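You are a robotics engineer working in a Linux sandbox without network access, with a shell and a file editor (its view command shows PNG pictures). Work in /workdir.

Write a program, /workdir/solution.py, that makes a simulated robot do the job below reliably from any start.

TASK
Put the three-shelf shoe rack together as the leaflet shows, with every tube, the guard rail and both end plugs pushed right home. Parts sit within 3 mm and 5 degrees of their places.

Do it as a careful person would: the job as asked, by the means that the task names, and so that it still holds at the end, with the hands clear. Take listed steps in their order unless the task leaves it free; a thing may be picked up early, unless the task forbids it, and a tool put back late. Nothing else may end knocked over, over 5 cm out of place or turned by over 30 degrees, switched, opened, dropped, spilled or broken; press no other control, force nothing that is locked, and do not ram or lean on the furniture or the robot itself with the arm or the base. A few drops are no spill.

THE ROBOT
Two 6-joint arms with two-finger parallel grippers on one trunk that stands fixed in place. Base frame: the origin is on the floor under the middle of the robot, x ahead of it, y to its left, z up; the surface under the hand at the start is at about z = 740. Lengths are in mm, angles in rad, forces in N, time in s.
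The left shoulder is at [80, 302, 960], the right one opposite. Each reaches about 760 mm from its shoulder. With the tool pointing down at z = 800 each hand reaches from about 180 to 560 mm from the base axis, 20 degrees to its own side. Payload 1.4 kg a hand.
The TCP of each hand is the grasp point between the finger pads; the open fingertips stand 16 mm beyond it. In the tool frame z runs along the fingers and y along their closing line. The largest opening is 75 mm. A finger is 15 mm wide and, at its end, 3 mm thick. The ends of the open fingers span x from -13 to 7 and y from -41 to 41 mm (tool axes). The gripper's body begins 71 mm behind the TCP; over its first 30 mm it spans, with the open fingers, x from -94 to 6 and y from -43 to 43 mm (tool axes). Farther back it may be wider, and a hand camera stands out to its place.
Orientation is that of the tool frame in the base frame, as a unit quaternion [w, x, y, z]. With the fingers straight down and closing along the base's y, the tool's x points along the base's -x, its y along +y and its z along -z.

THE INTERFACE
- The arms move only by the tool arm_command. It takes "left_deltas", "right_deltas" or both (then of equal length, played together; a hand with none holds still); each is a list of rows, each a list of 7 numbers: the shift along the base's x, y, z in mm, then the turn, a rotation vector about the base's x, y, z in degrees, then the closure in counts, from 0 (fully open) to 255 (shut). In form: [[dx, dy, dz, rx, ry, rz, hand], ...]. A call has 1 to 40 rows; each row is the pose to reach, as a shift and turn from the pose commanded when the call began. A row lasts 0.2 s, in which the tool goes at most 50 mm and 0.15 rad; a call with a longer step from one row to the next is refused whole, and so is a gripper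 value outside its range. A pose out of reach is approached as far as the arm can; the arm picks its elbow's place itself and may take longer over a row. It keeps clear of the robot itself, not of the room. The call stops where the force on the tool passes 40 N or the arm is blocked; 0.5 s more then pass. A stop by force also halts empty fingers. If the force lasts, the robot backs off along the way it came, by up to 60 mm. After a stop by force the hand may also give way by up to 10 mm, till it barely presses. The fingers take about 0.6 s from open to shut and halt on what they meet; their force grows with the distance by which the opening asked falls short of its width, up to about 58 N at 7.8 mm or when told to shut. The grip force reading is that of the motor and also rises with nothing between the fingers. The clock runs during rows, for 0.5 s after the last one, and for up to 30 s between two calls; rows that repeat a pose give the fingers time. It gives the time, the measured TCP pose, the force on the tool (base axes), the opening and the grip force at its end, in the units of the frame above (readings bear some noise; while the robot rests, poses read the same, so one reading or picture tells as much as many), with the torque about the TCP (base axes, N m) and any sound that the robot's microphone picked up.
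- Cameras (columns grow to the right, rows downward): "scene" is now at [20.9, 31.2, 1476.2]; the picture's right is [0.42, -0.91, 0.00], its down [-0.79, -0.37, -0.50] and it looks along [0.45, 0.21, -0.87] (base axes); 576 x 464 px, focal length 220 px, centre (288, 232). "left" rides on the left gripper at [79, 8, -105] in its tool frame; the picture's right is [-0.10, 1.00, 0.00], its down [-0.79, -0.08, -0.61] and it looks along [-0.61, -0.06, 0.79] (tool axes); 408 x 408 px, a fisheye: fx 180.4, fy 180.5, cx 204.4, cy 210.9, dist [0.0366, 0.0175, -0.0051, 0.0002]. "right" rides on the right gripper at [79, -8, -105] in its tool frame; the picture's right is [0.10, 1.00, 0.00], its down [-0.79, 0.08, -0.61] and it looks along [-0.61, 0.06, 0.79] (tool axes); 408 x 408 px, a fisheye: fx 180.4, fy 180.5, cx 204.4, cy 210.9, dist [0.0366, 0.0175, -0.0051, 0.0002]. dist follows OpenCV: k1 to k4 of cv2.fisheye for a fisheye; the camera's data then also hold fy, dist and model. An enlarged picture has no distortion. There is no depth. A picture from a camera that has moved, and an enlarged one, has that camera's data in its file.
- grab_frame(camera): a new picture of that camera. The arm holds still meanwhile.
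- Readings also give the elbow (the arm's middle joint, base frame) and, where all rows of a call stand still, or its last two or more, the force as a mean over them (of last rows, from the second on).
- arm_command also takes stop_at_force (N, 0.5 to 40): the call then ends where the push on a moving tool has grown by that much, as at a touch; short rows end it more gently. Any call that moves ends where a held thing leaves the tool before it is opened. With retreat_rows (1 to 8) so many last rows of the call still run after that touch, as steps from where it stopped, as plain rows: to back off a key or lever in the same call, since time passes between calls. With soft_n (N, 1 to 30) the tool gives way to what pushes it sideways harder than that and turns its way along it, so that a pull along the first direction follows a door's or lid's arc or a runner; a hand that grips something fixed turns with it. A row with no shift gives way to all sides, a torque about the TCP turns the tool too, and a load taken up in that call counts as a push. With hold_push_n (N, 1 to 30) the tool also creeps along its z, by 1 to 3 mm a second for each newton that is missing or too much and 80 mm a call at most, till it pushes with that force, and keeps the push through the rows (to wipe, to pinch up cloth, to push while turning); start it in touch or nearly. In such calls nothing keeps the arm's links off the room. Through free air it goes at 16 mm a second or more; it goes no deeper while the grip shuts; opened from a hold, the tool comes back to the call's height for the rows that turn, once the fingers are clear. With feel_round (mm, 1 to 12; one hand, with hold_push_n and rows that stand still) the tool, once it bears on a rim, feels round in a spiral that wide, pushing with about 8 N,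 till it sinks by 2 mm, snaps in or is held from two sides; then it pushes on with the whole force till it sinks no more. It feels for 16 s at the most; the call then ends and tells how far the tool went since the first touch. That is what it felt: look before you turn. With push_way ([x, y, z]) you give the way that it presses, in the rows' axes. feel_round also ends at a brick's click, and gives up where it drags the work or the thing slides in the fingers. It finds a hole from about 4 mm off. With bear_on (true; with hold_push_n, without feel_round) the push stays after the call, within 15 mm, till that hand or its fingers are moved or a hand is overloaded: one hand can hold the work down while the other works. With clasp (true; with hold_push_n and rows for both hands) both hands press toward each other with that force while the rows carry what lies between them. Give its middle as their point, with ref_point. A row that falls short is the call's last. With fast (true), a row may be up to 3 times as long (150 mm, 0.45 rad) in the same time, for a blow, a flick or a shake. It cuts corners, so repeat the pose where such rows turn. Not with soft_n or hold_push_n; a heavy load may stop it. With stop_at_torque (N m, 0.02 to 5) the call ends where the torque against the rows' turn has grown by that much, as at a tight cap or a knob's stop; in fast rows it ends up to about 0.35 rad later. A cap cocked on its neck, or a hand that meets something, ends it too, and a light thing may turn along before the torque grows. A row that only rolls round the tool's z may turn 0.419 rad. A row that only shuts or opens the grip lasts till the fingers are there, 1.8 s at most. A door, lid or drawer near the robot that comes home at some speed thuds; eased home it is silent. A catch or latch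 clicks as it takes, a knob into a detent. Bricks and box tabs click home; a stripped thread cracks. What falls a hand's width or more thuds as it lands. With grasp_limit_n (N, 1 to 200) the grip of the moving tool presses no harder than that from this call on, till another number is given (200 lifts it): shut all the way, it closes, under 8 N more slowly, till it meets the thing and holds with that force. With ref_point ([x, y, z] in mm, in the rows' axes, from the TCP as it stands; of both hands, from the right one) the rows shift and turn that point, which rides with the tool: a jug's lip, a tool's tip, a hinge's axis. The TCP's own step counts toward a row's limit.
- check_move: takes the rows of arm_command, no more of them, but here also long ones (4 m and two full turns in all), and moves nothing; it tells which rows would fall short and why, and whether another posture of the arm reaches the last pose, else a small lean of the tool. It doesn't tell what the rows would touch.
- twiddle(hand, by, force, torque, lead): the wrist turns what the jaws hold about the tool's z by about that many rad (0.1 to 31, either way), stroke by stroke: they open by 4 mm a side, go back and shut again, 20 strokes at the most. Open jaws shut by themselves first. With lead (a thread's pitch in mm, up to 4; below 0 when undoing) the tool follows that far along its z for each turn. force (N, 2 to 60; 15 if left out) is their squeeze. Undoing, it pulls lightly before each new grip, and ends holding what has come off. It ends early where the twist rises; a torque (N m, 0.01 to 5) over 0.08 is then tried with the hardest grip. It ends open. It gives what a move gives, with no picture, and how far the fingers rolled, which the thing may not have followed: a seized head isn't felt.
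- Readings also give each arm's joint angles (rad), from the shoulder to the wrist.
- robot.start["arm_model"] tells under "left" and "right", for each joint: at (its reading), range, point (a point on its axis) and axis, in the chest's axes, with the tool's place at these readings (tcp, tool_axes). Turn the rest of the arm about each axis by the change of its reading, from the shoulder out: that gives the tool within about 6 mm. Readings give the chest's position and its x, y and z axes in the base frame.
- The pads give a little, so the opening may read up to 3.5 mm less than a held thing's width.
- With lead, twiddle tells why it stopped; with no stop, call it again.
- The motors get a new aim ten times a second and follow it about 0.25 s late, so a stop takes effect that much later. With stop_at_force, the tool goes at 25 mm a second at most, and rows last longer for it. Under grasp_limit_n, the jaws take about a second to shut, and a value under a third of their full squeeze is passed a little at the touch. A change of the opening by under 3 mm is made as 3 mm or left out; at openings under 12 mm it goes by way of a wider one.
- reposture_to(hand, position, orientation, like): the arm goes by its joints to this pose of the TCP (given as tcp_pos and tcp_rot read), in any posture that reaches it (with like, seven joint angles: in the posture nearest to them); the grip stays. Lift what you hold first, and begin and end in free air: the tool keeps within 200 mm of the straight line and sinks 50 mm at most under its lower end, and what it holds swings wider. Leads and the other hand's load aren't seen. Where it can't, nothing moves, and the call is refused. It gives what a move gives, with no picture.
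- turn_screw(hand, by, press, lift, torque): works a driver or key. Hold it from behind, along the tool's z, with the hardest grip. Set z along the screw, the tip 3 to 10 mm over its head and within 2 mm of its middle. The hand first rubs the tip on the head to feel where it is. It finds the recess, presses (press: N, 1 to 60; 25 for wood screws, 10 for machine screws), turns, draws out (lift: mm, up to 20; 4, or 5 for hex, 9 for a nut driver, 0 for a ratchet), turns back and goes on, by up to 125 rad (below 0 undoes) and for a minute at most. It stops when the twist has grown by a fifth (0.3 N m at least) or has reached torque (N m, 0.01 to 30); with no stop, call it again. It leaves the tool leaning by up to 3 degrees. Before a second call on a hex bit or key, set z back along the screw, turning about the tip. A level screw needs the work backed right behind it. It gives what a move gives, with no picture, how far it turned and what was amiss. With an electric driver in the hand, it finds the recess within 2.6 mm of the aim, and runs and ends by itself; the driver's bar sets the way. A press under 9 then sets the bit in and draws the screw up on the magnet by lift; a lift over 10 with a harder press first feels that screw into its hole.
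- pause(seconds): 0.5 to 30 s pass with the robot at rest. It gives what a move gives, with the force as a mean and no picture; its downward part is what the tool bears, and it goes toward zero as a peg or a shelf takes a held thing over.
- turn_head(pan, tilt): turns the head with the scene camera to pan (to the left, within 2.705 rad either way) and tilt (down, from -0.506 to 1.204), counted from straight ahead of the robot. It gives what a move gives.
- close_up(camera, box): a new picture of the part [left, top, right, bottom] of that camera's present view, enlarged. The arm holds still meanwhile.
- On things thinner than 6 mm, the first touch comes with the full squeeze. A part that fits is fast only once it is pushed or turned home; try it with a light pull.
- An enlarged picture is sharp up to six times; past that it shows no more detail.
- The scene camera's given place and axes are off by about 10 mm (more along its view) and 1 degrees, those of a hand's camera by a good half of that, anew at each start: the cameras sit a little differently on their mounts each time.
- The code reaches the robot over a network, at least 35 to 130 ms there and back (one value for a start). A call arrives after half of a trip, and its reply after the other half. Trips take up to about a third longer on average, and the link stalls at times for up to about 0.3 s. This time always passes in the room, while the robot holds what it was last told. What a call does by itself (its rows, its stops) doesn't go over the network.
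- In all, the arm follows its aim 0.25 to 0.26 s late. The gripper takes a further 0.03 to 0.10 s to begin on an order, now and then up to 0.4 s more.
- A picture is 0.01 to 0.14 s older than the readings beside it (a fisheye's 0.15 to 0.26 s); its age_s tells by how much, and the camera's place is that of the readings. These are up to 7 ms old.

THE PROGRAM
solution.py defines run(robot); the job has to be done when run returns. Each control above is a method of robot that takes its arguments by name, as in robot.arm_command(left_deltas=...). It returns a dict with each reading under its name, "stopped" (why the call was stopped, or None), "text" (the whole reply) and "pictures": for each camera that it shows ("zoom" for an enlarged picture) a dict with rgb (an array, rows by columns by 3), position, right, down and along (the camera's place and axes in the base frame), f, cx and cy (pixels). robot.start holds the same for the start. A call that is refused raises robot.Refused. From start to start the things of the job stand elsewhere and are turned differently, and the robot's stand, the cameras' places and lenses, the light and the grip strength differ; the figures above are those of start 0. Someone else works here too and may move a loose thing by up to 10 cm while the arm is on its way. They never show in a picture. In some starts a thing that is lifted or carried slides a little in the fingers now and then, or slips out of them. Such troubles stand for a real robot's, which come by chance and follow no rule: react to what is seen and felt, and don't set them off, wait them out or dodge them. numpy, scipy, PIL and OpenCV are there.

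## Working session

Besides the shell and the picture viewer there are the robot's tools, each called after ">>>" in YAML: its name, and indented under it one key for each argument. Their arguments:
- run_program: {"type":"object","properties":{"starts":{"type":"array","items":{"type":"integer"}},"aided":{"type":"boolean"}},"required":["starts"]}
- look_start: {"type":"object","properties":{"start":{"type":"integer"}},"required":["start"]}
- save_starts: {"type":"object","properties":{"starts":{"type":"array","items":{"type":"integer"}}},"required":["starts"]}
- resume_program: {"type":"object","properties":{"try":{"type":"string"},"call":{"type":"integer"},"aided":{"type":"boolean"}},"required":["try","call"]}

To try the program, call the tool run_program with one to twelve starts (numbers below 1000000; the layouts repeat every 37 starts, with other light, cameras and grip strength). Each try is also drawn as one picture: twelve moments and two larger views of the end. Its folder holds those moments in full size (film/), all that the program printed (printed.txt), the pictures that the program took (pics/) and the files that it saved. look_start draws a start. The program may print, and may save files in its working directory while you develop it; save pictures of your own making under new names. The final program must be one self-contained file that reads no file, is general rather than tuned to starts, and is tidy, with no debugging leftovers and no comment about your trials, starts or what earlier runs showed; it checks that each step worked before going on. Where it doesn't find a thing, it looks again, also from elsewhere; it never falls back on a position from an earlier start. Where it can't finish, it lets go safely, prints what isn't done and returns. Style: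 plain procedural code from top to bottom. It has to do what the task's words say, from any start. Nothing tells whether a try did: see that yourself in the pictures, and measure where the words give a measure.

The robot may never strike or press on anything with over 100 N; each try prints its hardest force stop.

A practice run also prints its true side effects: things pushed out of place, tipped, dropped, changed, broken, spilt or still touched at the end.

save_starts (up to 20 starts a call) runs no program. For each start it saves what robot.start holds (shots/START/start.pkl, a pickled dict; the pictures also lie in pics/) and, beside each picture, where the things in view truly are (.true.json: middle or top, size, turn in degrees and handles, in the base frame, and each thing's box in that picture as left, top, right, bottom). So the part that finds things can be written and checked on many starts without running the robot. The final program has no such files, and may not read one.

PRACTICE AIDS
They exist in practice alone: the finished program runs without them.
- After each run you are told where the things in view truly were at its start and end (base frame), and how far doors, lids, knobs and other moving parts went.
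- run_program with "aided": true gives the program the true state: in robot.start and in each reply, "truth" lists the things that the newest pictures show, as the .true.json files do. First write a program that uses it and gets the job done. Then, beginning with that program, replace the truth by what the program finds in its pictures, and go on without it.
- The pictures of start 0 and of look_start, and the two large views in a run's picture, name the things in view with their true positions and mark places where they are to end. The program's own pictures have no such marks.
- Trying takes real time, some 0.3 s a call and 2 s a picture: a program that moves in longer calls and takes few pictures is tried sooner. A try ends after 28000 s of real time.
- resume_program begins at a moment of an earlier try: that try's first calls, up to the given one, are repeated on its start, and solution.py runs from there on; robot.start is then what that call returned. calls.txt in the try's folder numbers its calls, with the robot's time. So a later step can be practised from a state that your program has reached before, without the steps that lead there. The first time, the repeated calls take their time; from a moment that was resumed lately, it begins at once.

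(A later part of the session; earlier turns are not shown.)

```bash
cd /workdir && cat src/parts.py src/dev.py
```

```text
# ---------------------------------------------------------------- rods
# Tubes, sleeves, the rail and the plugs are seen by their outlines. An outline
# mark is (picture, point of the part, pixel where it shows, normal of the edge in
# mm per pixel). A belief is a part's pose and its covariance, in the part's axes.

def edge_strength(colours, along):
    """Colour gradients of a sampled strip, across (columns) and along it, after smoothing along it."""
    smooth = cv2.GaussianBlur(np.sqrt(colours + 8), (0, 0), sigmaX=0.7, sigmaY=along)
    return np.gradient(smooth, axis=1), np.gradient(smooth, axis=0)


def nearness(k):
    """Weights for k steps to either side of where a thing is expected."""
    return 1 - 0.3 * np.linspace(-1, 1, 2 * k + 1) ** 2


def rod_sides(picture, T, A, B, radius, reach, tilt=None, slack=0.05):
    """Marks on both sides of a rod whose axis runs from A to B in the frame T (camera-from-part), and a score."""
    A, B, eye_at = np.array(A, float), np.array(B, float), inv(T)[:3, 3]
    side = unit(np.cross(B - A, A - eye_at))
    spacing = max(0.6 * np.linalg.norm((A + B) / 2 - eye_at) / picture['f'], reach / 70)
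    k, w = int(reach / spacing), radius / spacing
    m = int((reach if tilt is None else tilt) / spacing) + 1
    n = k + m + int(w) + 4
    colours, inside = sample(picture, put(T, np.linspace(A, B, 96)[:, None] + np.arange(-n, n + 1)[:, None] * spacing * side))
    rows = np.flatnonzero(inside[:, n])
    if len(rows) < 30:
        return [], 0.0
    across, along = (np.linalg.norm(g, axis=2)[rows] for g in edge_strength(colours, 0.8))
    along *= spacing / (np.linalg.norm(B - A) / 95)
    strength = (np.log1p(across / 0.05) * across ** 2 / (across ** 2 + 6 * along ** 2 + 1e-6) * inside[rows]).astype(np.float32)
    size = strength.shape[::-1]
    profile = np.array([cv2.warpAffine(strength, np.float32([[1, 2 * s / size[1], -s], [0, 1, 0]]), size,
                                       flags=cv2.INTER_LINEAR | cv2.WARP_INVERSE_MAP).mean(0) for s in range(-m - 2, m + 3)])
    ridge = (profile - cv2.GaussianBlur(profile, (0, 0), sigmaX=4, sigmaY=0.1) * 0.5).clip(0)
    loose = max(1, int(round(slack * w)))
    best = cv2.dilate(ridge, np.ones((3, 2 * loose + 1), np.uint8))
    columns = np.arange(n - k, n + k + 1)
    pair = np.sqrt(best[2:-2, columns - int(round(w))] * best[2:-2, columns + int(round(w))])
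    j, i = np.unravel_index((pair * nearness(m)[:, None] * nearness(k)).argmax(), pair.shape)
    ends = A + (B - A) * rows[[0, -1], None] / 95
    marks = []
    for sign in (-1, 1):
        column = columns[i] + sign * int(round(w))
        u = peak(np.pad(profile[j:j + 5, column - loose - 1:column + loose + 2], 1, 'edge') - 1e-3 * np.pad(np.zeros((5, 2 * loose + 3)), 1, constant_values=1))[0]
        offset, slope = u[0] + column - loose - 2 - n, u[1] + j - m - 3
        seen = pixels(picture, put(T, ends + np.outer(offset + slope * np.array([-1, 1]), side) * spacing))
        normal = unit((seen[1] - seen[0])[::-1] * [1, -1])
        size = (pixels(picture, put(T, ends + side)) - pixels(picture, put(T, ends))) @ normal
        marks += [(picture, end + sign * radius * side, pixel, normal / s) for end, pixel, s in zip(ends, seen, size)]
    return marks, pair[j, i]


def rod_end(picture, T, end, outward, radius, reach, plain):
    """Mark on the outline of a rod's flat end, and a score. A plain rod ends at the first clear edge."""
    end, outward, eye_at = np.array(end, float), unit(outward), inv(T)[:3, 3]
    view = unit(end - eye_at)
    side = unit(np.cross(outward, view))
    bulge = np.cross(outward, side) * np.copysign(1, view @ outward)
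    spacing = 0.6 * np.linalg.norm(end - eye_at) / picture['f'] / np.linalg.norm(np.cross(outward, view))
    angles = np.arcsin(np.linspace(-0.75, 0.75, 15))
    arc = end + radius * (np.outer(np.sin(angles), side) + np.outer(np.cos(angles), bulge))
    k = int(reach / spacing) + 1
    colours, inside = sample(picture, put(T, arc[:, None] + np.arange(-k, k + 1)[:, None] * spacing * outward))
    profile = (np.log1p(np.linalg.norm(edge_strength(colours, 0.5)[0], axis=2) / 0.05) * inside).mean(0)
    if plain:
        clear = (profile[:-1] > 1.35) & (np.diff(profile) < 0)
        profile[clear.argmax() + 2:] *= 1 - clear.any()
    u, score = peak(np.outer([0.5, 1, 0.5], profile * nearness(k)))
    seen = pixels(picture, put(T, arc[7] + np.outer([u[0] - k, u[0] - k + 1], outward) * spacing))
    return [(picture, arc[7], seen[0], unit(seen[1] - seen[0]) * put(T, end)[2] / picture['f'] * abs(put(T, view + eye_at)[2]))], score


def take_marks(belief, marks, tolerance=0.3):
    """Work marks into a belief, unless they are at odds with it."""
    T, prior = belief['T'], belief['cov']
    x, information, left = fit(lambda x: np.array([(pixels(picture, put(picture['from'] @ T @ nudge(x), point)) - seen) @ normal
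                                                   for picture, point, seen, normal in marks]), prior, tolerance)
    surprise = x @ np.linalg.solve(prior, x) + left @ left / tolerance ** 2
    DEV['marks'].append((DEV['n'], [(m[0].get('n'), m[2]) for m in marks]))  # DEV
    DEV['last'] = f'{surprise:.0f}'  # DEV
    if surprise > 20:
        return False
    belief.update(T=T @ nudge(x), cov=np.linalg.inv(information + np.linalg.inv(prior)))
    return True


def point_doubt(belief, point):
    """Covariance of a point of the part, in the part's axes."""
    J = np.c_[np.eye(3), np.cross(np.eye(3), point).T]
    return J @ belief['cov'] @ J.T


def unhidden(picture, points, skip):
    """Which points of the table frame are hidden neither by things nor by an arm."""
    towards = inv(picture['from'])[:3, 3] - points
    length = np.minimum(np.linalg.norm(towards, axis=1, keepdims=True) - 25, 400)
    along = points[:, None] + (towards / np.linalg.norm(towards, axis=1, keepdims=True) * length)[:, None] * np.linspace(0.04, 1, 60)[:, None]
    free = distances(along.reshape(-1, 3))[[name not in skip and name != 'board' for name in S['boxes']]].min(0, initial=99) > 1
    for hand in {'left', 'right'} - {picture['eye']}:
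        centres, radii = balls(hand, S[hand]['q'], S[hand]['gap'], None)
        free &= (np.linalg.norm(along.reshape(-1, 1, 3) - centres, axis=2) > radii + 3).all(1)
    return free.reshape(len(points), -1).all(1)


def see_sides(belief, picture, A, B, radius, skip=(), tolerance=0.3):
    points = np.linspace(A, B, 16)
    points = points[unhidden(picture, put(belief['T'], points), skip)] if picture else points[:0]
    if len(points) < 5:
        return False
    T, A, B = picture['from'] @ belief['T'], points[0], points[-1]
    side = unit(np.cross(B - A, A - inv(T)[:3, 3]))
    reach = 1.5 + 3 * np.sqrt(max(side @ point_doubt(belief, p) @ side for p in (A, B)))
    lever = np.cross((B - A) / 2, side)
    marks, score = rod_sides(picture, T, A, B, radius, reach, 0.7 + 3 * np.sqrt(lever @ belief['cov'][3:, 3:] @ lever))
    DEV['last'] = '-'  # DEV
    used = score > 0.7 and take_marks(belief, marks, tolerance)
    DEV['sees'].append(f"{picture['eye']} sides {score:.1f} s{DEV['last']}{'' if used else ' NO'}")  # DEV
    return used


def see_end(belief, picture, end, outward, radius, skip=(), plain=False):
    if not picture or not unhidden(picture, put(belief['T'], [end + 5 * np.asarray(outward)]), skip)[0]:
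        return False
    T = picture['from'] @ belief['T']
    view = unit(end - inv(T)[:3, 3])
    normal = (outward - view * (view @ outward)) / (1 - (view @ outward) ** 2)
    marks, score = rod_end(picture, T, end, outward, radius, 1.5 + 3 * np.sqrt(normal @ point_doubt(belief, end) @ normal), plain)
    DEV['last'] = '-'  # DEV
    used = score > 1.0 and take_marks(belief, marks)
    DEV['sees'].append(f"{picture['eye']} end {score:.1f} s{DEV['last']}{'' if used else ' NO'}")  # DEV
    return used


def see_mouth(belief, picture, centre, kind, skip=()):
    """Work a round opening that faces up the part's z into a belief."""
    if not picture or not unhidden(picture, put(belief['T'], [centre + 3 * UP]), skip)[0]:
        return False
    radius, wall, outer, least = kind
    T = picture['from'] @ belief['T']
    view = unit(centre - inv(T)[:3, 3])
    onto = (np.eye(3) - np.outer(view, UP) / view[2])[:2]
    reach = 2 + 3 * np.sqrt(np.linalg.eigvalsh(onto @ point_doubt(belief, centre) @ onto.T).max())
    seen, score = find_ring(picture, T, centre, min(reach, 40), radius, wall, outer)
    marks = [(picture, np.array(centre, float), pixels(picture, put(T, seen)), normal * put(T, seen)[2] / picture['f']) for normal in np.eye(2)]
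    DEV['last'] = '-'  # DEV
    used = score > least and take_marks(belief, marks)
    DEV['sees'].append(f"{picture['eye']} mouth {score:.2f} s{DEV['last']}{'' if used else ' NO'}")  # DEV
    return used


def see_cloth_edge(belief, picture, A, B, radius):
    """Work into a belief the outline of the sleeve from A to B, beyond which no printed cloth shows."""
    T, middle = picture['from'] @ belief['T'], (A + B) / 2
    side = unit(np.cross(B - A, A - inv(T)[:3, 3]))
    side *= np.sign(side[0])
    offsets = np.arange(-24, 52, 0.25)
    colours, inside = sample(picture, put(T, np.linspace(A, B, 80)[:, None] + offsets[:, None] * side))
    cloth = np.r_[0, np.cumsum((vivid(colours) & inside).mean(0))]
    before, after = (cloth[10:-30] - cloth[:-40]) / 10, (cloth[40:] - cloth[10:-30]) / 30
    scores = (before - 2 * after) * (inside.mean(0)[39:] > 0.5)
    u = pixels(picture, put(T, middle + np.outer(offsets[scores.argmax() + 10] + np.array([0, 1]), side)))
    DEV['last'] = '-'  # DEV
    used = scores.max() > 0.4 and take_marks(belief, [(picture, middle + radius * side, u[0], (u[1] - u[0]) / np.sum((u[1] - u[0]) ** 2))], 0.8)
    DEV['sees'].append(f"edge {scores.max():.2f} {offsets[scores.argmax() + 10] - radius:.1f} s{DEV['last']}{'' if used else ' NO'}")  # DEV
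    return used


def carried(cov, X):
    """A pose covariance in the axes of one frame, as it is in the frame X (given in the first)."""
    R, p = inv(X)[:3, :3], inv(X)[:3, 3]
    A = np.block([[R, np.cross(p, R.T).T], [np.zeros((3, 3)), R]])
    return A @ cov @ A.T


def held_belief(hand, mm, degrees):
    """Belief about the held part, which may have shifted and turned in the fingers by so much (tool axes)."""
    return dict(T=held_at(hand), cov=carried(spread(mm, degrees), S[hand]['held']['pose']))


def add_arm_doubt(belief, hand):
    """Widen a belief that rests on a hand's camera by how well that camera's place is known."""
    H = camera_slopes(hand)
    belief['cov'] = belief['cov'] + carried(3 * H @ S[hand]['cov'] @ H.T, eye(hand) @ belief['T'])


def sight_mouth(hand, picture, point, kind):
    """Let the arm learn from an opening whose place is known."""
    seen, score = find_ring(picture, picture['from'], point, 7, *kind[:3]) if picture else (point, 0)
    DEV['sees'].append(f"sight {score:.2f} {seen - point}")  # DEV
    if score > kind[3]:
        learn_point(hand, picture, point, seen)
    return score > kind[3]


def openings(picture, z, radius, wall, outer, least):
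    """Dark round openings that lie level at height z, as (place, score), best first."""
    height, width = picture['rgb'].shape[:2]
    plane = picture['from'] @ shift(z=z)
    corners = on_plane(picture, plane, np.array([[0, 0], [width, 0], [0, height], [width, height]], float))
    centre, reach = (corners.min(0) + corners.max(0)) / 2, min(np.ptp(corners, axis=0).max() / 2, 300)
    scores = ring_scores(picture, plane, centre, reach, radius, wall, 0.8, outer)
    best = np.argwhere((scores == cv2.dilate(scores, np.ones((11, 11), np.uint8))) & (scores > least))
    found = [(centre + [*(u[::-1] - len(scores) // 2) * 0.8, z], scores[tuple(u)]) for u in best]
    return sorted(found, key=lambda f: -f[1])


def blueness(picture, P):
    """Share of some points of the table frame that show the blue of the cloth."""
    colours, inside = sample(picture, put(picture['from'], np.reshape(P, (1, -1, 3))))
    return np.mean(inside & (colours[..., 2] + 4 > 1.45 * (colours[..., 0] + 4)))


def distinct(found, apart):
    """The best of every cluster of (place, score, ...), best first."""
    kept = []
    for one in sorted(found, key=lambda f: -f[1]):
        if all(np.linalg.norm(one[0] - other[0]) > apart for other in kept):
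            kept.append(one)
    return kept


# ---------------------------------------------------------------- the loose parts
# A tube's frame lies at its top. A panel's lies in the middle of its upper edge
# and the rail's in the middle of its bar, with x along them. All have z up.

BOARD_Z = 751.0
TUBE_LENGTH, TUBE_RADIUS = 165.0, 5.0
PANEL_HEIGHT, SLEEVE_RADIUS = 122.0, 8.0
RAIL_HEIGHT = 75.5
PLUG_TOP, PLUG_RADIUS, PLUG_HEAD, PLUG_LENGTH = 778.0, 8.0, 11.0, 25.0
# Round openings: radius and width of the rim, weight of its outer edge, least score.
SOCKET_MOUTH, TUBE_MOUTH, SLEEVE_MOUTH = (6.8, 1.9, 0.25, 0.6), (5.4, 2.4, 0, 0.7), (7.0, 2.2, 0.15, 0.5)


def tube_score(picture, top, opening):
    """How well a dark opening, a shaft below it and that shaft's plain colour make a standing tube."""
    T = picture['from'] @ shift(*top)
    neck = rod_sides(picture, T, [0, 0, -8], [0, 0, -30], TUBE_RADIUS, 1.5, 0.6)[1]
    shaft = rod_sides(picture, T, [0, 0, -8], [0, 0, -135], TUBE_RADIUS, 4, 3.5)[1]
    colours = sample(picture, put(T, np.linspace([0, 0, -10], [0, 0, -130], 60)[None]))[0]
    busy = np.linalg.norm(np.diff(np.sqrt(colours[0] + 8), axis=0), axis=1).mean()
    return opening + 0.25 * min(neck, shaft, 1.4) - 0.5 * busy - blueness(picture, top + grid(-2, 2, -2, 2, 2))


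def find_tubes(pictures, count, allowed):
    found = [(top, tube_score(picture, top, score)) for picture in pictures
             for top, score in openings(picture, BOARD_Z + TUBE_LENGTH, *TUBE_MOUTH)[:30] if allowed(top)]
    found = distinct(found, 25)
    note('tubes', np.array([f[1] for f in found[:count + 2]]))  # DEV
    return [shift(*top) for top, score in found[:count] if score > 1.03]


def find_panels(pictures, count):
    mouths = distinct([(p, score, picture) for picture in pictures
                       for p, score in openings(picture, BOARD_Z + PANEL_HEIGHT, *SLEEVE_MOUTH)
                       if blueness(picture, p + grid(-4, 4, -4, 4, 2)) > 0.8], 12)
    found = []
    for (near, _, _), (far, _, _) in itertools.permutations(mouths[:14], 2):
        if abs(np.linalg.norm(far - near) - 2 * HALF_WIDTH) < 7 and far[1] > near[1]:
            edge = np.linspace(near, far, 60)[4:-4]
            score = max(blueness(p, edge) * rod_sides(p, p['from'], edge[0], edge[-1], 1.5, 1.5, 1.0)[1] for p in pictures)
            found.append(((near + far) / 2, score, np.arctan2(*(far - near)[1::-1])))
    note('panels', np.array([f[1] for f in distinct(found, 10)[:count + 2]]))  # DEV
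    return [flat(*middle, yaw) for middle, score, yaw in distinct(found, 10)[:count] if score > 1.0]


def find_bar(pictures, x_range, y):
    """Rough pose of the rail's bar where it passes y; its place along itself is not found here."""
    found = []
    for picture in pictures:
        for x in np.arange(*x_range, 20):
            T = flat(x, y, BOARD_Z + RAIL_HEIGHT + 2, np.pi / 2)
            marks, score = rod_sides(picture, picture['from'] @ T, [-150, 0, 0], [150, 0, 0], TUBE_RADIUS, 12, 12)
            if marks and marks[1][1][0] - marks[0][1][0] > 150:
                belief = dict(T=T, cov=spread([0.01, 20, 0.01], [0.01, 0.01, 5]))
                take_marks(belief, marks)
                T = belief['T']
                found.append((score * (1 - blueness(picture, put(T, grid(-100, 100, -3, 3, 3)))) ** 2, T))
    score, T = max(found, key=lambda f: f[0], default=(0, None))
    note('bar', score, None if T is None else twist(T))  # DEV
    return T if score > 1.0 else None


def blackness(picture, centre):
    """How much darker and greyer than the wood round it a plug's head at this place would be."""
    ring = np.array([[np.cos(a), np.sin(a), 0] for a in np.arange(16) * np.pi / 8])
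    colours = np.log(sample(picture, put(picture['from'], centre + np.array([3 * ring, 6 * ring, 14 * ring])))[0] + 10)
    warmth = 1.5 * colours[..., 0] - colours[..., 2]
    return np.median(warmth[2]) - np.median(warmth[:2])


def find_plugs(pictures, bounds, count):
    x0, x1, y0, y1 = bounds
    found = distinct([(p, score + blackness(picture, p)) for picture in pictures
                      for p, score in openings(picture, PLUG_TOP - 7, 11.0, 4.5, 0, 0.6)[:40] if x0 < p[0] < x1 and y0 < p[1] < y1], 20)
    note('plugs', np.array([[*f[0][:2], f[1]] for f in found[:count + 2]]).ravel())  # DEV
    return [shift(*p + 7 * UP) for p, score in found[:count] if score > 1.5]


def see_plug(belief, picture, skip):
    """Work the outline of a plug's head into a belief."""
    seen = see_sides(belief, picture, -2 * UP, (1 - PLUG_HEAD) * UP, PLUG_RADIUS, skip)
    return see_end(belief, picture, -PLUG_HEAD * UP, -UP, PLUG_RADIUS, skip) and seen


def see_plug_tip(belief, picture):
    """Work the rounded dark tip of a plug's stem into a belief."""
    if not picture:
        return False
    T, centre = picture['from'] @ belief['T'], (4 - PLUG_LENGTH) * UP
    view = unit(centre - inv(T)[:3, 3])
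    side = unit(np.cross(UP, view))
    across = rigid(np.c_[np.cross(side, view), side, view], centre)
    reach = 2 + 3 * np.sqrt(np.linalg.eigvalsh(across[:3, :2].T @ point_doubt(belief, centre) @ across[:3, :2]).max())
    seen, score = find_ring(picture, T @ across, np.zeros(3), reach, 5.5, 1.1, 0, 0.66)
    marks = [(picture, centre, pixels(picture, put(T @ across, seen)), normal * put(T, centre)[2] / picture['f']) for normal in np.eye(2)]
    DEV['last'] = '-'  # DEV
    used = score > 0.6 and take_marks(belief, marks, 0.4)
    DEV['sees'].append(f"{picture['eye']} tip {score:.2f} {seen[:2]} s{DEV['last']}{'' if used else ' NO'}")  # DEV
    return used

# ---------------------------------------------------------------- DEV
import pickle, time, traceback, copy as _copy
np.set_printoptions(precision=2, suppress=True, linewidth=200)
DEV = dict(n=0, log=[], t=0.0, trace=[], truth={}, sees=[], marks=[], last='')
PLAIN = ('t', '_tcp_pos', '_tcp_rot', '_contact_force', '_torque', '_finger_gap', '_grip_force', '_joint angles', '_elbow', 'chest position', 'chest axes', 'head pan, tilt', 'truth')
def note(*a):
    DEV['trace'].append(f"[{DEV['n']} {DEV['t']:.0f}s] " + ' '.join(f'{v:.2f}' if isinstance(v, (float, np.floating)) else str(v) for v in a))
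def record(name, arguments, reply):
    DEV['n'] += 1; DEV['t'] = reply.get('t', DEV['t']); DEV['reply'] = reply
    e = dict(n=DEV['n'], name=name, args={k: v for k, v in arguments.items() if 'deltas' not in k})
    if reply.get('pictures'):
        p = list(reply['pictures'].values())[0]
        e['pic'] = {k: v for k, v in p.items() if k != 'rgb'}; e['pic']['eye'] = arguments.get('camera')
        try: e['C'] = eye(arguments['camera']); e['tool'] = {h: where(h) for h in ('left', 'right')}
        except Exception: pass
    if reply.get('truth'):
        e['truth'] = reply['truth']; DEV['truth'] = reply['truth']
    if 'left_tcp_pos' in reply:
        e['rows'] = {k: v[-1] for k, v in arguments.items() if 'deltas' in k}; e['cmd0'] = {h: S[h]['command'] for h in ('left', 'right') if h in S}
        e['r'] = {k: v for k, v in reply.items() if k not in ('pictures', 'text', 'truth')}
        ex = [l for l in reply['text'].split('\n') if l.split(':')[0].replace('left', '').replace('right', '') not in PLAIN and 'joints allow' not in l and 'mean force' not in l and 'stops so far' not in l]
        if ex or reply['stopped']: note('  !', name, reply['stopped'], ex)
    DEV['log'].append(e)
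def state(tag, h='left'):
    r = DEV['reply']
    note(tag, h, where(h)[:3, 3], 'lag', chain(h, S[h]['q'])[0][:3, 3] - S[h]['command'][:3, 3], 'F', np.array(r.get(h + '_mean force', S[h]['force'])), 'T', r.get(h + '_torque'), 'gap', S[h]['gap'], 'pitch', np.degrees(np.arcsin(-where(h)[2, 2])))
def truth(name, near=None):
    T = DEV['truth']; T = T['things'] if isinstance(T, dict) else T
    T = [t for t in T if name in t['name']]
    if near is not None: T = sorted(T, key=lambda t: np.linalg.norm(np.subtract(t['centre'][:len(near)], near)))[:1]
    return T
def tr(name, near):
    for t in truth(name, near): note('   TRUE', t['name'], t['centre'], 'yaw', t['yaw'], 'tilt', t['tilt'], t['foot_top_z'])
def dump(tag='state'):
    pickle.dump(({k: v for k, v in S.items() if k != 'robot'}, DEV['n']), open(tag + '.pkl', 'wb'))
def restore(robot, path):
    s, n = pickle.load(open(path, 'rb')); S.update(s); S['robot'] = robot; DEV['n'] = n; S.setdefault('chance', np.random.default_rng(0))
    for h in ('left', 'right'): S[h]['lengths'] = arm_lengths(S[h])
    if 'pictures' not in robot.start or 'arm_model' not in robot.start or len(robot.start['pictures']) < 3:
        robot.start['pictures'] = S['lenses']
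def finish():
    open('trace.txt', 'w').write('\n'.join(DEV['trace']) + '\n'); pickle.dump(DEV['log'], open('log.pkl', 'wb'))
    try: dump('end')
    except Exception: pass
def run(robot):
    DEV['truth'] = robot.start.get('truth') or {}
    try: main(robot)
    except Exception:
        note(traceback.format_exc()); print(traceback.format_exc()[-600:])
    finally: finish()
def true_frame():
    """table-from-true, from the three shelves"""
    A = np.array([T[:2, 3] for T in S['rack'] + S['loose']]); B = np.array([truth('shelf', a)[0]['centre'][:2] for a in A])
    a, b = (A - A.mean(0)) @ [1, 1j], (B - B.mean(0)) @ [1, 1j]
    R = turn([0, 0, np.angle((a * b.conj()).sum())])
    S['true'] = rigid(R, np.r_[A.mean(0), 0] - R @ np.r_[B.mean(0), 0])
    note('true frame', twist(S['true']), put(S['true'], np.c_[B, B[:, 0] * 0])[:, :2] - A)
def true_at(name, near):
    near = put(inv(S['true']), np.r_[near, 0][:3])[:len(near)]
    t = (truth(name, near) + [dict(name='none', centre=[0, 0, 0], yaw=0, tilt=0, foot_top_z=0)])[0]
    return put(S['true'], t['centre']), t
def trt(name, near):
    p, t = true_at(name, near); note('   TRUE', t['name'], p, 'yaw', t['yaw'] + np.degrees(yaw_of(S['true'])), 'tilt', t['tilt'], t['foot_top_z'])
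def knobs():
    return eval(open('/workdir/tmp/knobs.txt').read())
def told(tag, belief, T, *points):
    points = points or [np.zeros(3)]
    note(tag, '|'.join(DEV['sees']), 'turn', np.degrees(twist(inv(T) @ belief['T'])[3:]), *[f"moved {put(belief['T'], p) - put(T, p)} sd {np.sqrt(np.diag(point_doubt(belief, p))).round(1)}" for p in points])
    DEV['sees'] = []
    if DEV['log']: DEV['log'][-1].setdefault('told', []).append((tag, belief['T'], T))
def held_truth(name, centre):
    if DEV['truth'] and 'true' in S:
        T = held_at('left'); p, t = true_at(name, put(T, centre))
        note('   TRUE held', name, p - put(T, centre), 'tilt', t['tilt'], 'believed', np.degrees(np.arccos(min(1, T[2, 2]))))
def check(tag):
    if DEV['truth'] and tag == 'ready': true_frame()
    dump(tag); note('CHECK', tag, 'at call', DEV['n'], 'real', round(time.time() - DEV['t0']))
def go_on(robot, path, first):
    restore(robot, path)
    steps = [('base_shelf', bring_base_near), ('lower_tubes', place_tubes, 0), ('lower_panels', place_panels, 0), ('middle_shelf', place_shelf, 1),
             ('upper_tubes', place_tubes, 1), ('upper_panels', place_panels, 1), ('top_shelf', place_shelf, 2), ('guard_rail', place_rail), ('end_plugs', place_plugs)]
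    for s in steps[first] if isinstance(first, slice) else steps[first:]:
        carry_out(*s[1:]); check(s[0])
DEV['t0'] = time.time()
```

```bash
cd /workdir && sed -n 1,560p src/steps.py
```

```text
# ---------------------------------------------------------------- what stands where

PITCH, SOCKET_DEPTH = 167.0, 18.0
TABLE_Z, WALL_Y = 740.0, -460.0


def map_things():
    """Rebuild the boxes that the arms keep clear of."""
    S['boxes'] = {}
    block('table', (100, -900, 600), (1400, 1400, TABLE_Z))
    block('pole', (-60, -45, 0), (30, 45, 1600))
    block('room', (-400, -900, 0), (1400, WALL_Y, 1600))
    x0, x1, y0, y1 = S['work']
    block('beyond', (x1, -900, 0), (1400, 1400, 1500))
    block('right of the work', (x0, -900, 0), (1400, y0, 865))
    x0, x1, y0, y1 = S['board']
    block('board', (x0 + 42, y0, 0), (x1, y1 - 6, BOARD_Z + 27))
    for kind in ('loose', 'rack'):
        for k, T in enumerate(S[kind]):
            box((kind, k), T @ shift(z=-19), (HALF_LENGTH + 8, HALF_WIDTH + 8, 19))
    for k, T in enumerate(S['tubes']):
        box(('tube', k), T @ shift(z=-TUBE_LENGTH / 2), (5, 5, TUBE_LENGTH / 2))
    for k, T in enumerate(S['panels']):
        box(('panel', k), T @ shift(z=-PANEL_HEIGHT / 2), (HALF_WIDTH + 8, 8, PANEL_HEIGHT / 2))
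    for T in (S['rail'], S['guard']):
        if T is not None:
            box('rail', T @ shift(z=-35), (HALF_LENGTH + 15, 5, 40))
    for level, k in S['posts']:
        box(('post', level, k), post_top(level, k) @ shift(z=-TUBE_LENGTH / 2), (5, 5, TUBE_LENGTH / 2))
    for level, end in S['walls']:
        box(('wall', level, end), S['rack'][level] @ shift(end * HALF_LENGTH, 0, PANEL_HEIGHT / 2), (8, HALF_WIDTH + 8, PANEL_HEIGHT / 2))


def named(kind):
    return [name for name in S['boxes'] if name[0] == kind]


def socket(level, k):
    return put(S['rack'][level], SOCKETS[k])


def ends_from_right(level):
    return sorted((-1, 1), key=lambda end: end * S['rack'][level][1, 0])


def end_sockets(level, end):
    """The near and the far socket at one end of a shelf."""
    return sorted((k for k in range(4) if SOCKETS[k, 0] * end > 0), key=lambda k: socket(level, k)[0])


def post_top(level, k):
    return shift(*socket(level, k) + (TUBE_LENGTH - SOCKET_DEPTH) * UP)


def radial(hand, heading, radius, z, pitch, yaw=0.0, roll=0.0):
    """Tool pose given round the arm's foot."""
    a = np.radians(heading)
    p = np.r_[S[hand]['point'][0][:2] + radius * np.array([np.cos(a), np.sin(a)]), z]
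    return tool(p, heading + yaw, pitch, roll)


def park(hand):
    """Take a hand out of the scene camera's way. What it holds stays as upright as it is."""
    heading, arm = 80 if hand == 'left' else 0, S[hand]
    target = radial(hand, heading, 270, 1060, 55) if hand == 'left' else radial(hand, heading, 150, 1120, 35)
    if arm['held']:
        R = turn([0, 0, np.radians(heading) - np.arctan2(*where(hand)[1::-1, 2])]) @ where(hand)[:3, :3]
        options = [(0, rigid(R, radial(hand, heading, radius, z, 0)[:3, 3])) for radius in (270, 360, 450) for z in (1060, 1140)]
        target = easiest(options, lambda G, least: ease(hand, [G], arm['gap'], arm['held'], least=least))[0]
    if np.abs(reach(hand, target) - arm['q']).max() > 0.05:
        travel(hand, target)


def board_pictures():
    park('left')
    x0, x1, y0, y1 = S['board']
    return [close_view('scene', [[x, y + dy, z] for x in (x0, x1) for dy in (-75, 75) for z in (760, 916)], 0)
            for y in np.linspace(y0 + 60, y1 - 60, 4)]


def in_hand(part):
    return sum(bool(S[hand]['held']) and S[hand]['held']['own'][2] is part[2] for hand in ('left', 'right'))


def off_rack(point):
    return (np.abs(put(inv(S['rack'][0]), point)[:2]) > [HALF_LENGTH + 15, HALF_WIDTH + 15]).any()


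def look_at_board():
    """Find the tubes and the panels that are still to be used."""
    pictures = board_pictures()
    S['tubes'] = find_tubes(pictures, 8 - len(S['posts']) - in_hand(TUBE_LOAD), lambda p: off_rack(p) and p[0] < S['board'][1] + 110)
    S['panels'] = find_panels(pictures, 4 - len(S['walls']) - in_hand(PANEL_LOAD))
    return pictures


def misses_at(T):
    """How often a grip has failed at this place."""
    return sum(np.linalg.norm(T[:3, 3] - p) < 12 for p in S['missed'])


def survey_table():
    """Find the shelves and the parts on the board. Says whether all were found."""
    shelves = survey_shelves()
    if shelves is None:
        return False
    right, middle, left = shelves
    S.update(rack=[middle], loose=[left, right], spare=left, posts=[], walls=[], rail=None, guard=None, plugs=[], caps=[], missed=[])
    corners = [put(T, SOCKETS) for T in shelves]
    S['work'] = corners[0][:, 0].min() - 60, np.vstack(corners)[:, 0].max() + 90, corners[0][:, 1].min() - 45, corners[2][:, 1].max()
    S['board'] = corners[1][:, 0].min() - 250, corners[1][:, 0].min() - 25, corners[0][:, 1].max() + 80, corners[2][:, 1].min() - 20
    pictures = look_at_board()
    if len(S['tubes']) < 8 or len(S['panels']) < 4:
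        return False
    points = np.vstack([T[:3, 3] for T in S['tubes']] + [put(T, [side * HALF_WIDTH, 0, 0]) for T in S['panels'] for side in (-1, 1)])
    low, high = points.min(0), points.max(0)
    S['rail'] = find_bar(pictures, (low[0] - 110, low[0]), (low[1] + high[1]) / 2 - 18)
    if S['rail'] is None:
        return False
    S['board'] = S['rail'][0, 3] - 15, high[0] + 10, low[1] - 25, high[1] + 15
    map_things()
    return True


def learn_arms():
    """Show each hand's camera the shelves from several postures."""
    middle, left, right = [T @ PRINT_FACE for T in S['rack'] + S['loose']]
    ahead = 0.4 * (middle[0, 3] - 595)
    views = dict(
        left=[(50, 380, 1030, 70, 0, 0, [left, middle]), (35, 520, 1020, 45, 25, -25, [left, middle]),
              (20, 400, 1050, 70, -40, 25, [middle, left]), (0, 520, 1010, 35, 0, 0, [middle, left]),
              (-10, 330, 1030, 60, 35, 30, [middle, left]), (-25, 520, 1000, 50, -30, -30, [right, middle]),
              (-45, 380, 1020, 72, 25, 0, [right, middle]), (-10, 400, 1060, 45, 0, -45, [middle, right])],
        right=[(25, 380, 1030, 70, 0, 0, [right, middle]), (35, 520, 1030, 45, 25, -25, [middle, right]),
               (45, 400, 1040, 70, -40, 25, [right, middle]), (15, 450, 1010, 45, 40, 30, [right, middle]),
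               (30, 300, 1000, 50, 0, -35, [right, middle])])
    for hand in ('right', 'left'):
        for k, (heading, radius, z, pitch, yaw, roll, faces) in enumerate(views[hand]):
            travel(hand, radial(hand, heading, radius + ahead, z, pitch, yaw, roll))
            locate_hand(hand, faces, rough=k < 4)
        park(hand)
    for hand in ('left', 'right'):  # DEV
        x, sd = S[hand]['x'], np.sqrt(np.diag(S[hand]['cov']))  # DEV
        note(hand, 'off', np.degrees(x[OFFSET]), 'mount', x[MOUNT][:3], np.degrees(x[MOUNT][3:]), 'foot', x[FOOT][:3], np.degrees(x[FOOT][3:]))  # DEV


def get_ready():
    """Find all parts, turning the head anew if need be, and learn where the hands truly are."""
    block('not yet seen', (120, -900, 0), (1400, 1400, 920))
    block('room', (-400, -900, 0), (1400, WALL_Y, 1600))
    for hand in ('right', 'left'):
        park(hand)
    for pan, tilt in ((0.42, 0.9), (0.47, 0.95), (0.36, 0.86), (0.52, 0.88), (0.3, 0.97)):
        call('turn_head', pan=pan, tilt=tilt)
        S['scene'] = camera_pose(whole_view('scene'))
        if survey_table():
            return learn_arms()
    raise Failed('not all parts are to be seen')


# ---------------------------------------------------------------- gripping

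def grip(hand, T, G, start, opening, width, check):
    """Go from the tool pose `start` straight to G, on the part at T, and shut the fingers on that width."""
    S['missed'].append(T[:3, 3])
    fingers(hand, opening, 2)
    travel(hand, start)
    if not check():
        raise Failed('a part is no longer where it was')
    settle(hand, start, within=(1.2, 3))
    line(hand, G, 10, touch=True)
    if np.linalg.norm(where(hand)[:3, 3] - G[:3, 3]) < 7:
        settle(hand, G, within=(1.0, 1.2), tries=2)
        if width[0] < fingers(hand, 0) < width[1]:
            return S['missed'].pop()
    note('grip failed', S[hand]['gap'], where(hand)[:3, 3] - G[:3, 3])  # DEV
    fingers(hand, opening)
    line(hand, start, 15)
    raise Failed('the fingers do not get hold of a part')


def let_go(hand, opening):
    S[hand]['held'] = None
    fingers(hand, opening)


def put_down(hand):
    """Leave what the hand holds at a place where it rests safely."""
    arm = S[hand]
    T, _ = easiest([(0, T) for T in arm['held']['rests']],
                   lambda T, least: ease(hand, [tool_for(hand, T), tool_for(hand, shift(z=45) @ T)], 26, least=least))
    travel(hand, tool_for(hand, shift(z=45) @ T), 22)
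    settle(hand, tool_for(hand, shift(z=32) @ T))
    line(hand, tool_for(hand, T), 4, touch=True)
    let_go(hand, 28)
    back_off(hand)


FINGER_CORNER = np.array([7.0, 0, 16])


def corner_at(point, heading, pitch):
    """Tool pose with the fingers' lowest corner at a point."""
    return tool(point, heading, pitch) @ shift(*-FINGER_CORNER)


def press_on(point, force):
    """Push down on a point of the rack with the left hand's shut fingers."""
    options = [(abs(pitch - 50) / 300 + abs(yaw) / 300, corner_at(point, bearing('left', point) + yaw, pitch))
               for pitch in range(10, 81, 10) for yaw in range(-48, 49, 16)]
    G, _ = easiest(options, lambda G, least: ease('left', [G, shift(z=20) @ G], 0, skip=[*named('rack'), *named('post'), *named('wall'), 'rail'], least=least), -0.3)
    if G is None:
        raise Failed('a place to press on is out of reach')
    fingers('left', 0)
    travel('left', shift(z=20) @ G)
    line('left', shift(z=-3) @ G, 4, touch=True)
    press('left', -force * UP, FINGER_CORNER)
    rise('left', 30, 10)


def meeting_place(giving, taking, approach, part, opening, least):
    """Pose of a part at which the right hand can offer it and the left one take it, coming from `approach`, and its worth."""
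    held = load(inv(giving), *part)

    def rate(T, least):
        worth = ease('right', [T @ giving, T @ giving @ shift(z=-40)], opening, held, ['other arm'], least, NOTHING)
        if worth > least:
            other = balls('right', joints_for('right', T @ giving, 2)[0], opening, None)
            worth = min(worth, ease('left', [T @ taking, T @ approach], opening, least=least, other=other))
        return worth

    heading = np.arctan2(taking[1, 2], taking[0, 2])
    options = [(abs(yaw + 10) / 300 + abs(y) / 1500 + abs(z - 1000) / 1500 + abs(x - 320) / 1500,
                flat(x, y, z, np.radians(yaw) - heading) @ shift(*-taking[:3, 3]))
               for x in range(240, 441, 20) for y in range(-60, 101, 20) for z in (920, 940, 980, 1020, 1060) for yaw in (-55, -40, -25, -10, -3, 5, 20)]
    return easiest(options, rate, least)


def plan_hand_over(givings, takings, part, opening):
    """The best of some grips of the right hand and of the left one (each with its approach), and where they meet."""
    best, least = None, -0.2
    for giving, (taking, approach) in itertools.product(givings, takings):
        meeting, least = meeting_place(giving, taking, approach, part, opening, least)
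        if meeting is not None:
            best = giving, (meeting, taking, approach)
    if best is None:
        raise Failed('the hands find no place to meet')
    note('meeting', best[0][:3, 3], best[1][1][:3, 3], (best[1][0] @ best[1][1])[:3, 3], np.degrees(yaw_of(best[1][0])), least)  # DEV
    return best


def hand_over(meeting, taking, approach, opening, width, see, rest):
    """Pass what the right hand holds to the left one, which comes from `approach` and grips at `taking` (in the part's frame)."""
    travel('right', tool_for('right', meeting), 22)
    fingers('left', opening, 2)
    for _ in range(3):
        see('right')
        T = held_at('right')
        travel('left', T @ approach)
        settle('left', T @ approach, within=(1.2, 2))
        line('left', T @ taking, 8, touch=True)
        e = settle('left', T @ taking, within=(1.0, 1.2), tries=2)
        note('taking', e)  # DEV
        if width[0] < fingers('left', 0) < width[1]:
            spare = S['spare'][:2, 3]
            take_up('left', T, S['right']['held']['own'], [flat(*spare, TABLE_Z, yaw) @ rest for yaw in np.radians(range(0, 360, 15))])
            let_go('right', opening)
            back_off('right', 40, 12)
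            return park('right')
        fingers('left', opening)
        line('left', T @ approach, 12)
        park('left')
    raise Failed('the left hand does not get hold of the part')


# ---------------------------------------------------------------- the base shelf

SHELF_LOAD = 1.6, np.array([0, 0, -15.0]), np.insert(grid(-201, 201, -103, 103, 33.5, -19).reshape(-1, 3), 3, 19, axis=1)
BAR_WIDTH = (10.0, 16.0)


def bar_grip(end, side, along, pitch):
    """Tool pose on an end bar, in the shelf's frame."""
    return tool([end * HALF_LENGTH, side * along, -7], 90 * side, pitch)


def find_shelf_near(old):
    """Pose of a level shelf that was last seen at `old`."""
    new = see_shelf_on(old, old[2, 3])
    if new is None:
        park('left')
        for guess in search_print(whole_view('scene'), old[2, 3], old)[:1]:
            new = see_shelf_on(guess, old[2, 3], rough=True)
    if new is None:
        raise Failed('a shelf is not to be seen')
    return levelled(new)


def see_rack():
    """Bring the rack's pose up to date from its uppermost shelf. Says how far it has moved."""
    old = S['rack'][-1]
    new = find_shelf_near(old)
    S['rack'] = [new @ inv(old) @ T for T in S['rack']]
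    map_things()
    return np.linalg.norm(put(new, SOCKETS) - put(old, SOCKETS), axis=1).max()


def base_place():
    """Where the base shelf has to lie for the left hand to reach its far sockets, or None if it does."""
    T, foot = S['rack'][0], S['left']['point'][0] + S['left']['x'][FOOT][:3]
    far = np.linalg.norm((put(T, SOCKETS) - foot)[:, :2], axis=1).max()
    beside = max([put(L, SOCKETS)[:, 1].max() for L in S['loose'] if L[1, 3] < T[1, 3]], default=-1e3)
    y = max(foot[1], beside + HALF_LENGTH + 30)
    x = max(S['board'][1] + HALF_WIDTH + 28, min(T[0, 3], foot[0] + 500))
    place = flat(x, y, RIM_Z, np.copysign(np.pi / 2, yaw_of(T)))
    return place if far > max(655, np.linalg.norm((put(place, SOCKETS) - foot)[:, :2], axis=1).max() + 6) else None


def bring_base_near():
    if S['left']['held']:
        let_go('left', 28)
        rise('left', 45, 15)
    for _ in range(4):
        see_rack()
        T, place = S['rack'][0], base_place()
        if place is None:
            return
        aside = shift(y=place[1, 3] - T[1, 3]) @ flat(*T[:3, 3], yaw_of(place))
        grips = [(abs(along) / 500, bar_grip(end, side, along, pitch)) for end in (-1, 1) for side in (-1, 1)
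                 for along in range(-60, 40, 12) for pitch in range(35, 66, 5) if side * T[0, 1] > 0]
        G, worth = easiest(grips, lambda G, least: ease('left', [T @ G, aside @ G, place @ G, shift(z=40) @ T @ G], 28,
                                                        skip=[('rack', 0), 'table'], least=least))
        note('base', twist(T), twist(place), 'grip', twist(G), worth)  # DEV
        if worth < 0:
            raise Failed('no grip on the base shelf is within reach')
        grip('left', T, T @ G, shift(z=40) @ T @ G, 28, BAR_WIDTH, lambda: see_rack() < 3)
        take_up('left', T, SHELF_LOAD)
        for pose in (T, aside, place):
            line('left', tool_for('left', shift(z=6) @ pose), 12)
        S['left']['held']['weight'] = 0
        line('left', tool_for('left', place), 6, touch=True)
        let_go('left', 28)
        S['rack'] = [place]
        map_things()
        rise('left', 45, 15)
    raise Failed('the base shelf does not come within reach')


# ---------------------------------------------------------------- the tubes

TUBE_LOAD = 0.2, np.array([0, 0, -80.0]), np.insert(np.linspace([0, 0, -5], [0, 0, -160], 12), 3, 6, axis=1)
TUBE_TIP = np.array([0, 0, -TUBE_LENGTH])
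TUBE_WIDTH = (7.0, 10.5)


def beside_socket(level, k):
    """Shift from a seated part to a place outside the socket, where the cameras see both its tip and the rim."""
    return shift(*np.sign(SOCKETS[k, 0]) * 20 * S['rack'][level][:3, 0] + (SOCKET_DEPTH + 12) * UP)


def tube_seating(level, k, depth, pitch, least=-9.0):
    """Best tool pose that seats a tube, held `depth` under its top at this pitch, in socket k, and its worth."""
    mouth, top = socket(level, k), post_top(level, k)[:3, 3]
    out, view = bearing('left', mouth), np.degrees(np.arctan2(*(mouth - S['scene'][:3, 3])[1::-1]))

    def rate(G, least):
        hover = beside_socket(level, k) @ G
        sight = 0.6 + 0.4 * max(-1.2, in_sight('left', hover, mouth, [('rack', level), 'board']))
        return min(ease('left', [hover, G, G @ shift(z=-45)], 24, least=least), 1) * sight if sight > least else -9

    return easiest([(abs(yaw) / 300 + max(0, 30 - abs(out + yaw - view)) / 60, tool(top - depth * UP, out + yaw, pitch))
                    for yaw in (0, -12, 12, -24, 24, -40, 40, 55)], rate, least)


def plan_tube(level, k):
    """Which tube to take for socket k, with what tool pose, and how far under its top."""
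    order = [(T[0, 3] if level else -T[1, 3]) for T in S['tubes']]
    plans = {}

    def rate_pick(option, least):
        n, G, depth = option
        return ease('left', [G, shift(z=depth + 24) @ G, shift(z=TUBE_LENGTH + 20) @ G], 24, skip=[('tube', n)], least=least)

    def rate(option, least):
        depth, pitch = option
        place, placing = tube_seating(level, k, depth, pitch, least)
        if place is None:
            return -9
        picks = [(abs(yaw) / 400 + (order[n] - min(order)) / 250 + 0.3 * misses_at(T),
                  (n, tool(T[:3, 3] - depth * UP, bearing('left', T[:3, 3]) + yaw, pitch), depth))
                 for n, T in enumerate(S['tubes']) for yaw in (0, -15, 15, -30, 30, -45, 45, -60, 60)]
        plans[option], picking = easiest(picks, rate_pick, least)
        return min(placing, picking) if plans[option] else -9

    best, worth = easiest([(abs(pitch - 50) / 300 + (depth - 32) / 300, (depth, pitch)) for depth in (32, 45, 53, 60, 70)
                           for pitch in range(5, 70, 5)], rate, -0.8)
    note('plan tube', level, k, best, worth)  # DEV
    if best is None:
        raise Failed('no tube is found that can be brought to a socket')
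    return plans[best]


def rod_is_there(T, radius, skip):
    """Check a standing tube or sleeve (its top at T) with the hand's camera, and let the arm learn from it."""
    picture = close_view('left', put(T, [[0, 0, 6], [0, 0, -55]]), 14)
    for doubt in (1.5, 3.5):
        belief = dict(T=T, cov=spread(doubt, [1.5, 1.5, 0.01]))
        if see_sides(belief, picture, [0, 0, -6], [0, 0, -60], radius, skip):
            if see_end(belief, picture, np.zeros(3), UP, radius, skip) and np.linalg.norm(belief['T'][:3, 3] - T[:3, 3]) < 3:
                learn_point('left', picture, T[:3, 3], belief['T'][:3, 3])
            told('there', belief, T)  # DEV
            return True
    told('there', belief, T)  # DEV
    return False


def see_tube_over(level, k):
    """Measure the held tube against a socket, with the hand's camera and the scene camera."""
    T, mouth, skip = held_at('left'), socket(level, k), [('rack', level)]
    near = close_view('left', [mouth - 3 * UP, put(T, [0, 0, -115])], 14)
    far = close_view('scene', [mouth, put(T, [0, 0, -60])], 22)
    sight_mouth('left', near, mouth, SOCKET_MOUTH)
    beliefs = []
    for slid in (1, 2.5):
        belief = held_belief('left', slid * np.array([3, 2, 3]), [0.7, 2 * slid, 0.7])
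        T = belief['T']  # DEV
        seen = [see_sides(belief, near, [0, 0, -155], [0, 0, -112], TUBE_RADIUS, skip),
                see_end(belief, near, TUBE_TIP, -UP, TUBE_RADIUS, skip, plain=True)]
        add_arm_doubt(belief, 'left')
        seen += [see_sides(belief, far, [0, 0, -155], [0, 0, -60], TUBE_RADIUS, skip),
                 see_end(belief, far, TUBE_TIP, -UP, TUBE_RADIUS, skip, plain=True)]
        told('tube', belief, T, TUBE_TIP)  # DEV
        beliefs.append((sum(seen), belief))
        if seen[0] and seen[2] and (seen[1] or seen[3]):
            break
    seen_held('left', max(beliefs, key=lambda b: b[0])[1]['T'])
    held_truth('tube', [0, 0, -82.5])  # DEV


def upright_at(T, point, own=(0, 0, 0)):
    """The pose T, stood upright by the least turn and moved so that its own point lies at `point`."""
    T = rigid(turn(np.cross(T[:3, 2], UP)) @ T[:3, :3])
    return shift(*point - put(T, own)) @ T


def insert_tube(level, k):
    """Lower the held tube into socket k till it stands on the socket's floor."""
    for offset in ((0, 0), (0, 0), (3.5, 0), (-3.5, 0), (0, 3.5), (0, -3.5)):
        if see_rack() > 8:
            raise Failed('the rack has been moved')
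        see_tube_over(level, k)
        mouth, tip = socket(level, k) + [*offset, 0], put(S['left']['held']['pose'], TUBE_TIP)
        at_mouth = tool_for('left', upright_at(held_at('left'), mouth, TUBE_TIP))
        line('left', shift(z=9) @ at_mouth, 6)
        e = settle('left', shift(z=6) @ at_mouth, tip)
        line('left', shift(z=-14) @ at_mouth, 3.5, touch=True)
        depth = mouth[2] - put(where('left'), tip)[2]
        note('insert', e, put(where('left'), tip) - mouth)  # DEV
        if depth > 6:
            line('left', shift(z=-SOCKET_DEPTH - 7) @ at_mouth, 5, touch=True)
            depth = mouth[2] - put(where('left'), tip)[2]
            note('  deeper', put(where('left'), tip) - mouth)  # DEV
            if abs(depth - SOCKET_DEPTH) < 5:
                return
        line('left', shift(z=12) @ at_mouth, 8)
        line('left', beside_socket(level, k) @ shift(z=-SOCKET_DEPTH) @ at_mouth, 8)
    raise Failed('a tube does not go into its socket')


def take_tube(level, k):
    n, G, depth = plan_tube(level, k)
    T = S['tubes'][n]
    grip('left', T, G, shift(z=depth + 24) @ G, 24, TUBE_WIDTH, lambda: rod_is_there(T, TUBE_RADIUS, [('tube', n)]))
    del S['tubes'][n]
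    take_up('left', T, TUBE_LOAD)
    line('left', shift(z=35) @ where('left'), 12)
    line('left', shift(z=TUBE_LENGTH + 20) @ G, 30)


def place_tube(level, k):
    if not S['left']['held']:
        take_tube(level, k)
    G = inv(S['left']['held']['pose'])
    place, _ = tube_seating(level, k, -G[2, 3], np.degrees(np.arcsin(-G[2, 2])))
    travel('left', beside_socket(level, k) @ place)
    insert_tube(level, k)
    line('left', shift(z=0.5) @ where('left'), 5, touch=True)
    let_go('left', 24)
    S['posts'].append((level, k))
    map_things()
    back_off('left')


def see_post(level, k):
    """Where the top of the tube in socket k is, if that shows, and whether its shaft shows."""
    T, skip = post_top(level, k), [('post', level, k), *named('wall')]
    picture = close_view('scene', put(T, [[0, 0, 0], [0, 0, -60]]), 20)
    belief = dict(T=T, cov=spread([2, 2, 0.05], 0.3))
    top = belief['T'][:3, 3] if see_mouth(belief, picture, np.zeros(3), TUBE_MOUTH, skip) else None
    shaft = see_sides(belief, picture, [0, 0, -8], [0, 0, -40], TUBE_RADIUS, skip)
    told('post', belief, T)  # DEV
    return top, shaft


def count_posts(level):
    """Bring up to date which sockets of a shelf hold a tube."""
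    for k in range(4):
        top, shaft = see_post(level, k)
        if top is not None and shaft and (level, k) not in S['posts']:
            S['posts'].append((level, k))
        if top is None and not shaft and (level, k) in S['posts']:
            S['posts'].remove((level, k))
    map_things()


def place_tubes(level):
    for k in [k for end in ends_from_right(level) for k in end_sockets(level, end)[::-1]]:
        if (level, k) not in S['posts']:
            place_tube(level, k)
    park('left')
    see_rack()
    count_posts(level)
    if len(S['posts']) < 4 * level + 4:
        raise Failed('a tube does not stand in its socket')


# ---------------------------------------------------------------- the panels

PANEL_LOAD = 0.6, np.array([0, 0, -60.0]), np.insert(grid(-112, 112, -112, -10, 17).reshape(-1, 3)[:, [0, 2, 1]], 3, 10, axis=1)
NEAR_SLEEVE, FAR_SLEEVE = np.array([-HALF_WIDTH, 0, 0]), np.array([HALF_WIDTH, 0, 0])
SLEEVE_DOWN = np.array([0, 0, -PANEL_HEIGHT])
SLEEVE_WIDTH = (12.0, 17.0)
PANEL_HOVER = 22.0
SLEEVE_APPROACH = shift(z=-42)


def panel_between(near, far):
    """Pose of an upright panel whose sleeves' lower ends are at these points."""
    return flat(*(near + far) / 2 - SLEEVE_DOWN, np.arctan2(*(far - near)[1::-1]))


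def see_standing_panel(n):
    """Exact pose of a panel on the board, which may lean."""
    T, skip = S['panels'][n], named('panel')
    picture = close_view('scene', put(T, [NEAR_SLEEVE, FAR_SLEEVE, NEAR_SLEEVE + SLEEVE_DOWN]), 20)
    belief = dict(T=T, cov=spread([2, 2, 0.5], [4, 0.1, 1]))
    seen = [see_mouth(belief, picture, sleeve, SLEEVE_MOUTH, skip) for sleeve in (NEAR_SLEEVE, FAR_SLEEVE)]
    see_sides(belief, picture, NEAR_SLEEVE - 12 * UP, NEAR_SLEEVE - 100 * UP, SLEEVE_RADIUS, list(S['boxes']))
    told('standing', belief, T)  # DEV
    if not any(seen):
        raise Failed('a panel is no longer where it was')
    return belief['T']


def plan_panel(seat):
    """Which panel to take, and the tool's pose in its frame, for a panel that is to sit at `seat`.
    The outer panels go first: only the inner ones allow the flat grip that the upper level needs."""
    hover = shift(z=TUBE_LENGTH - SOCKET_DEPTH + PANEL_HOVER) @ seat
```

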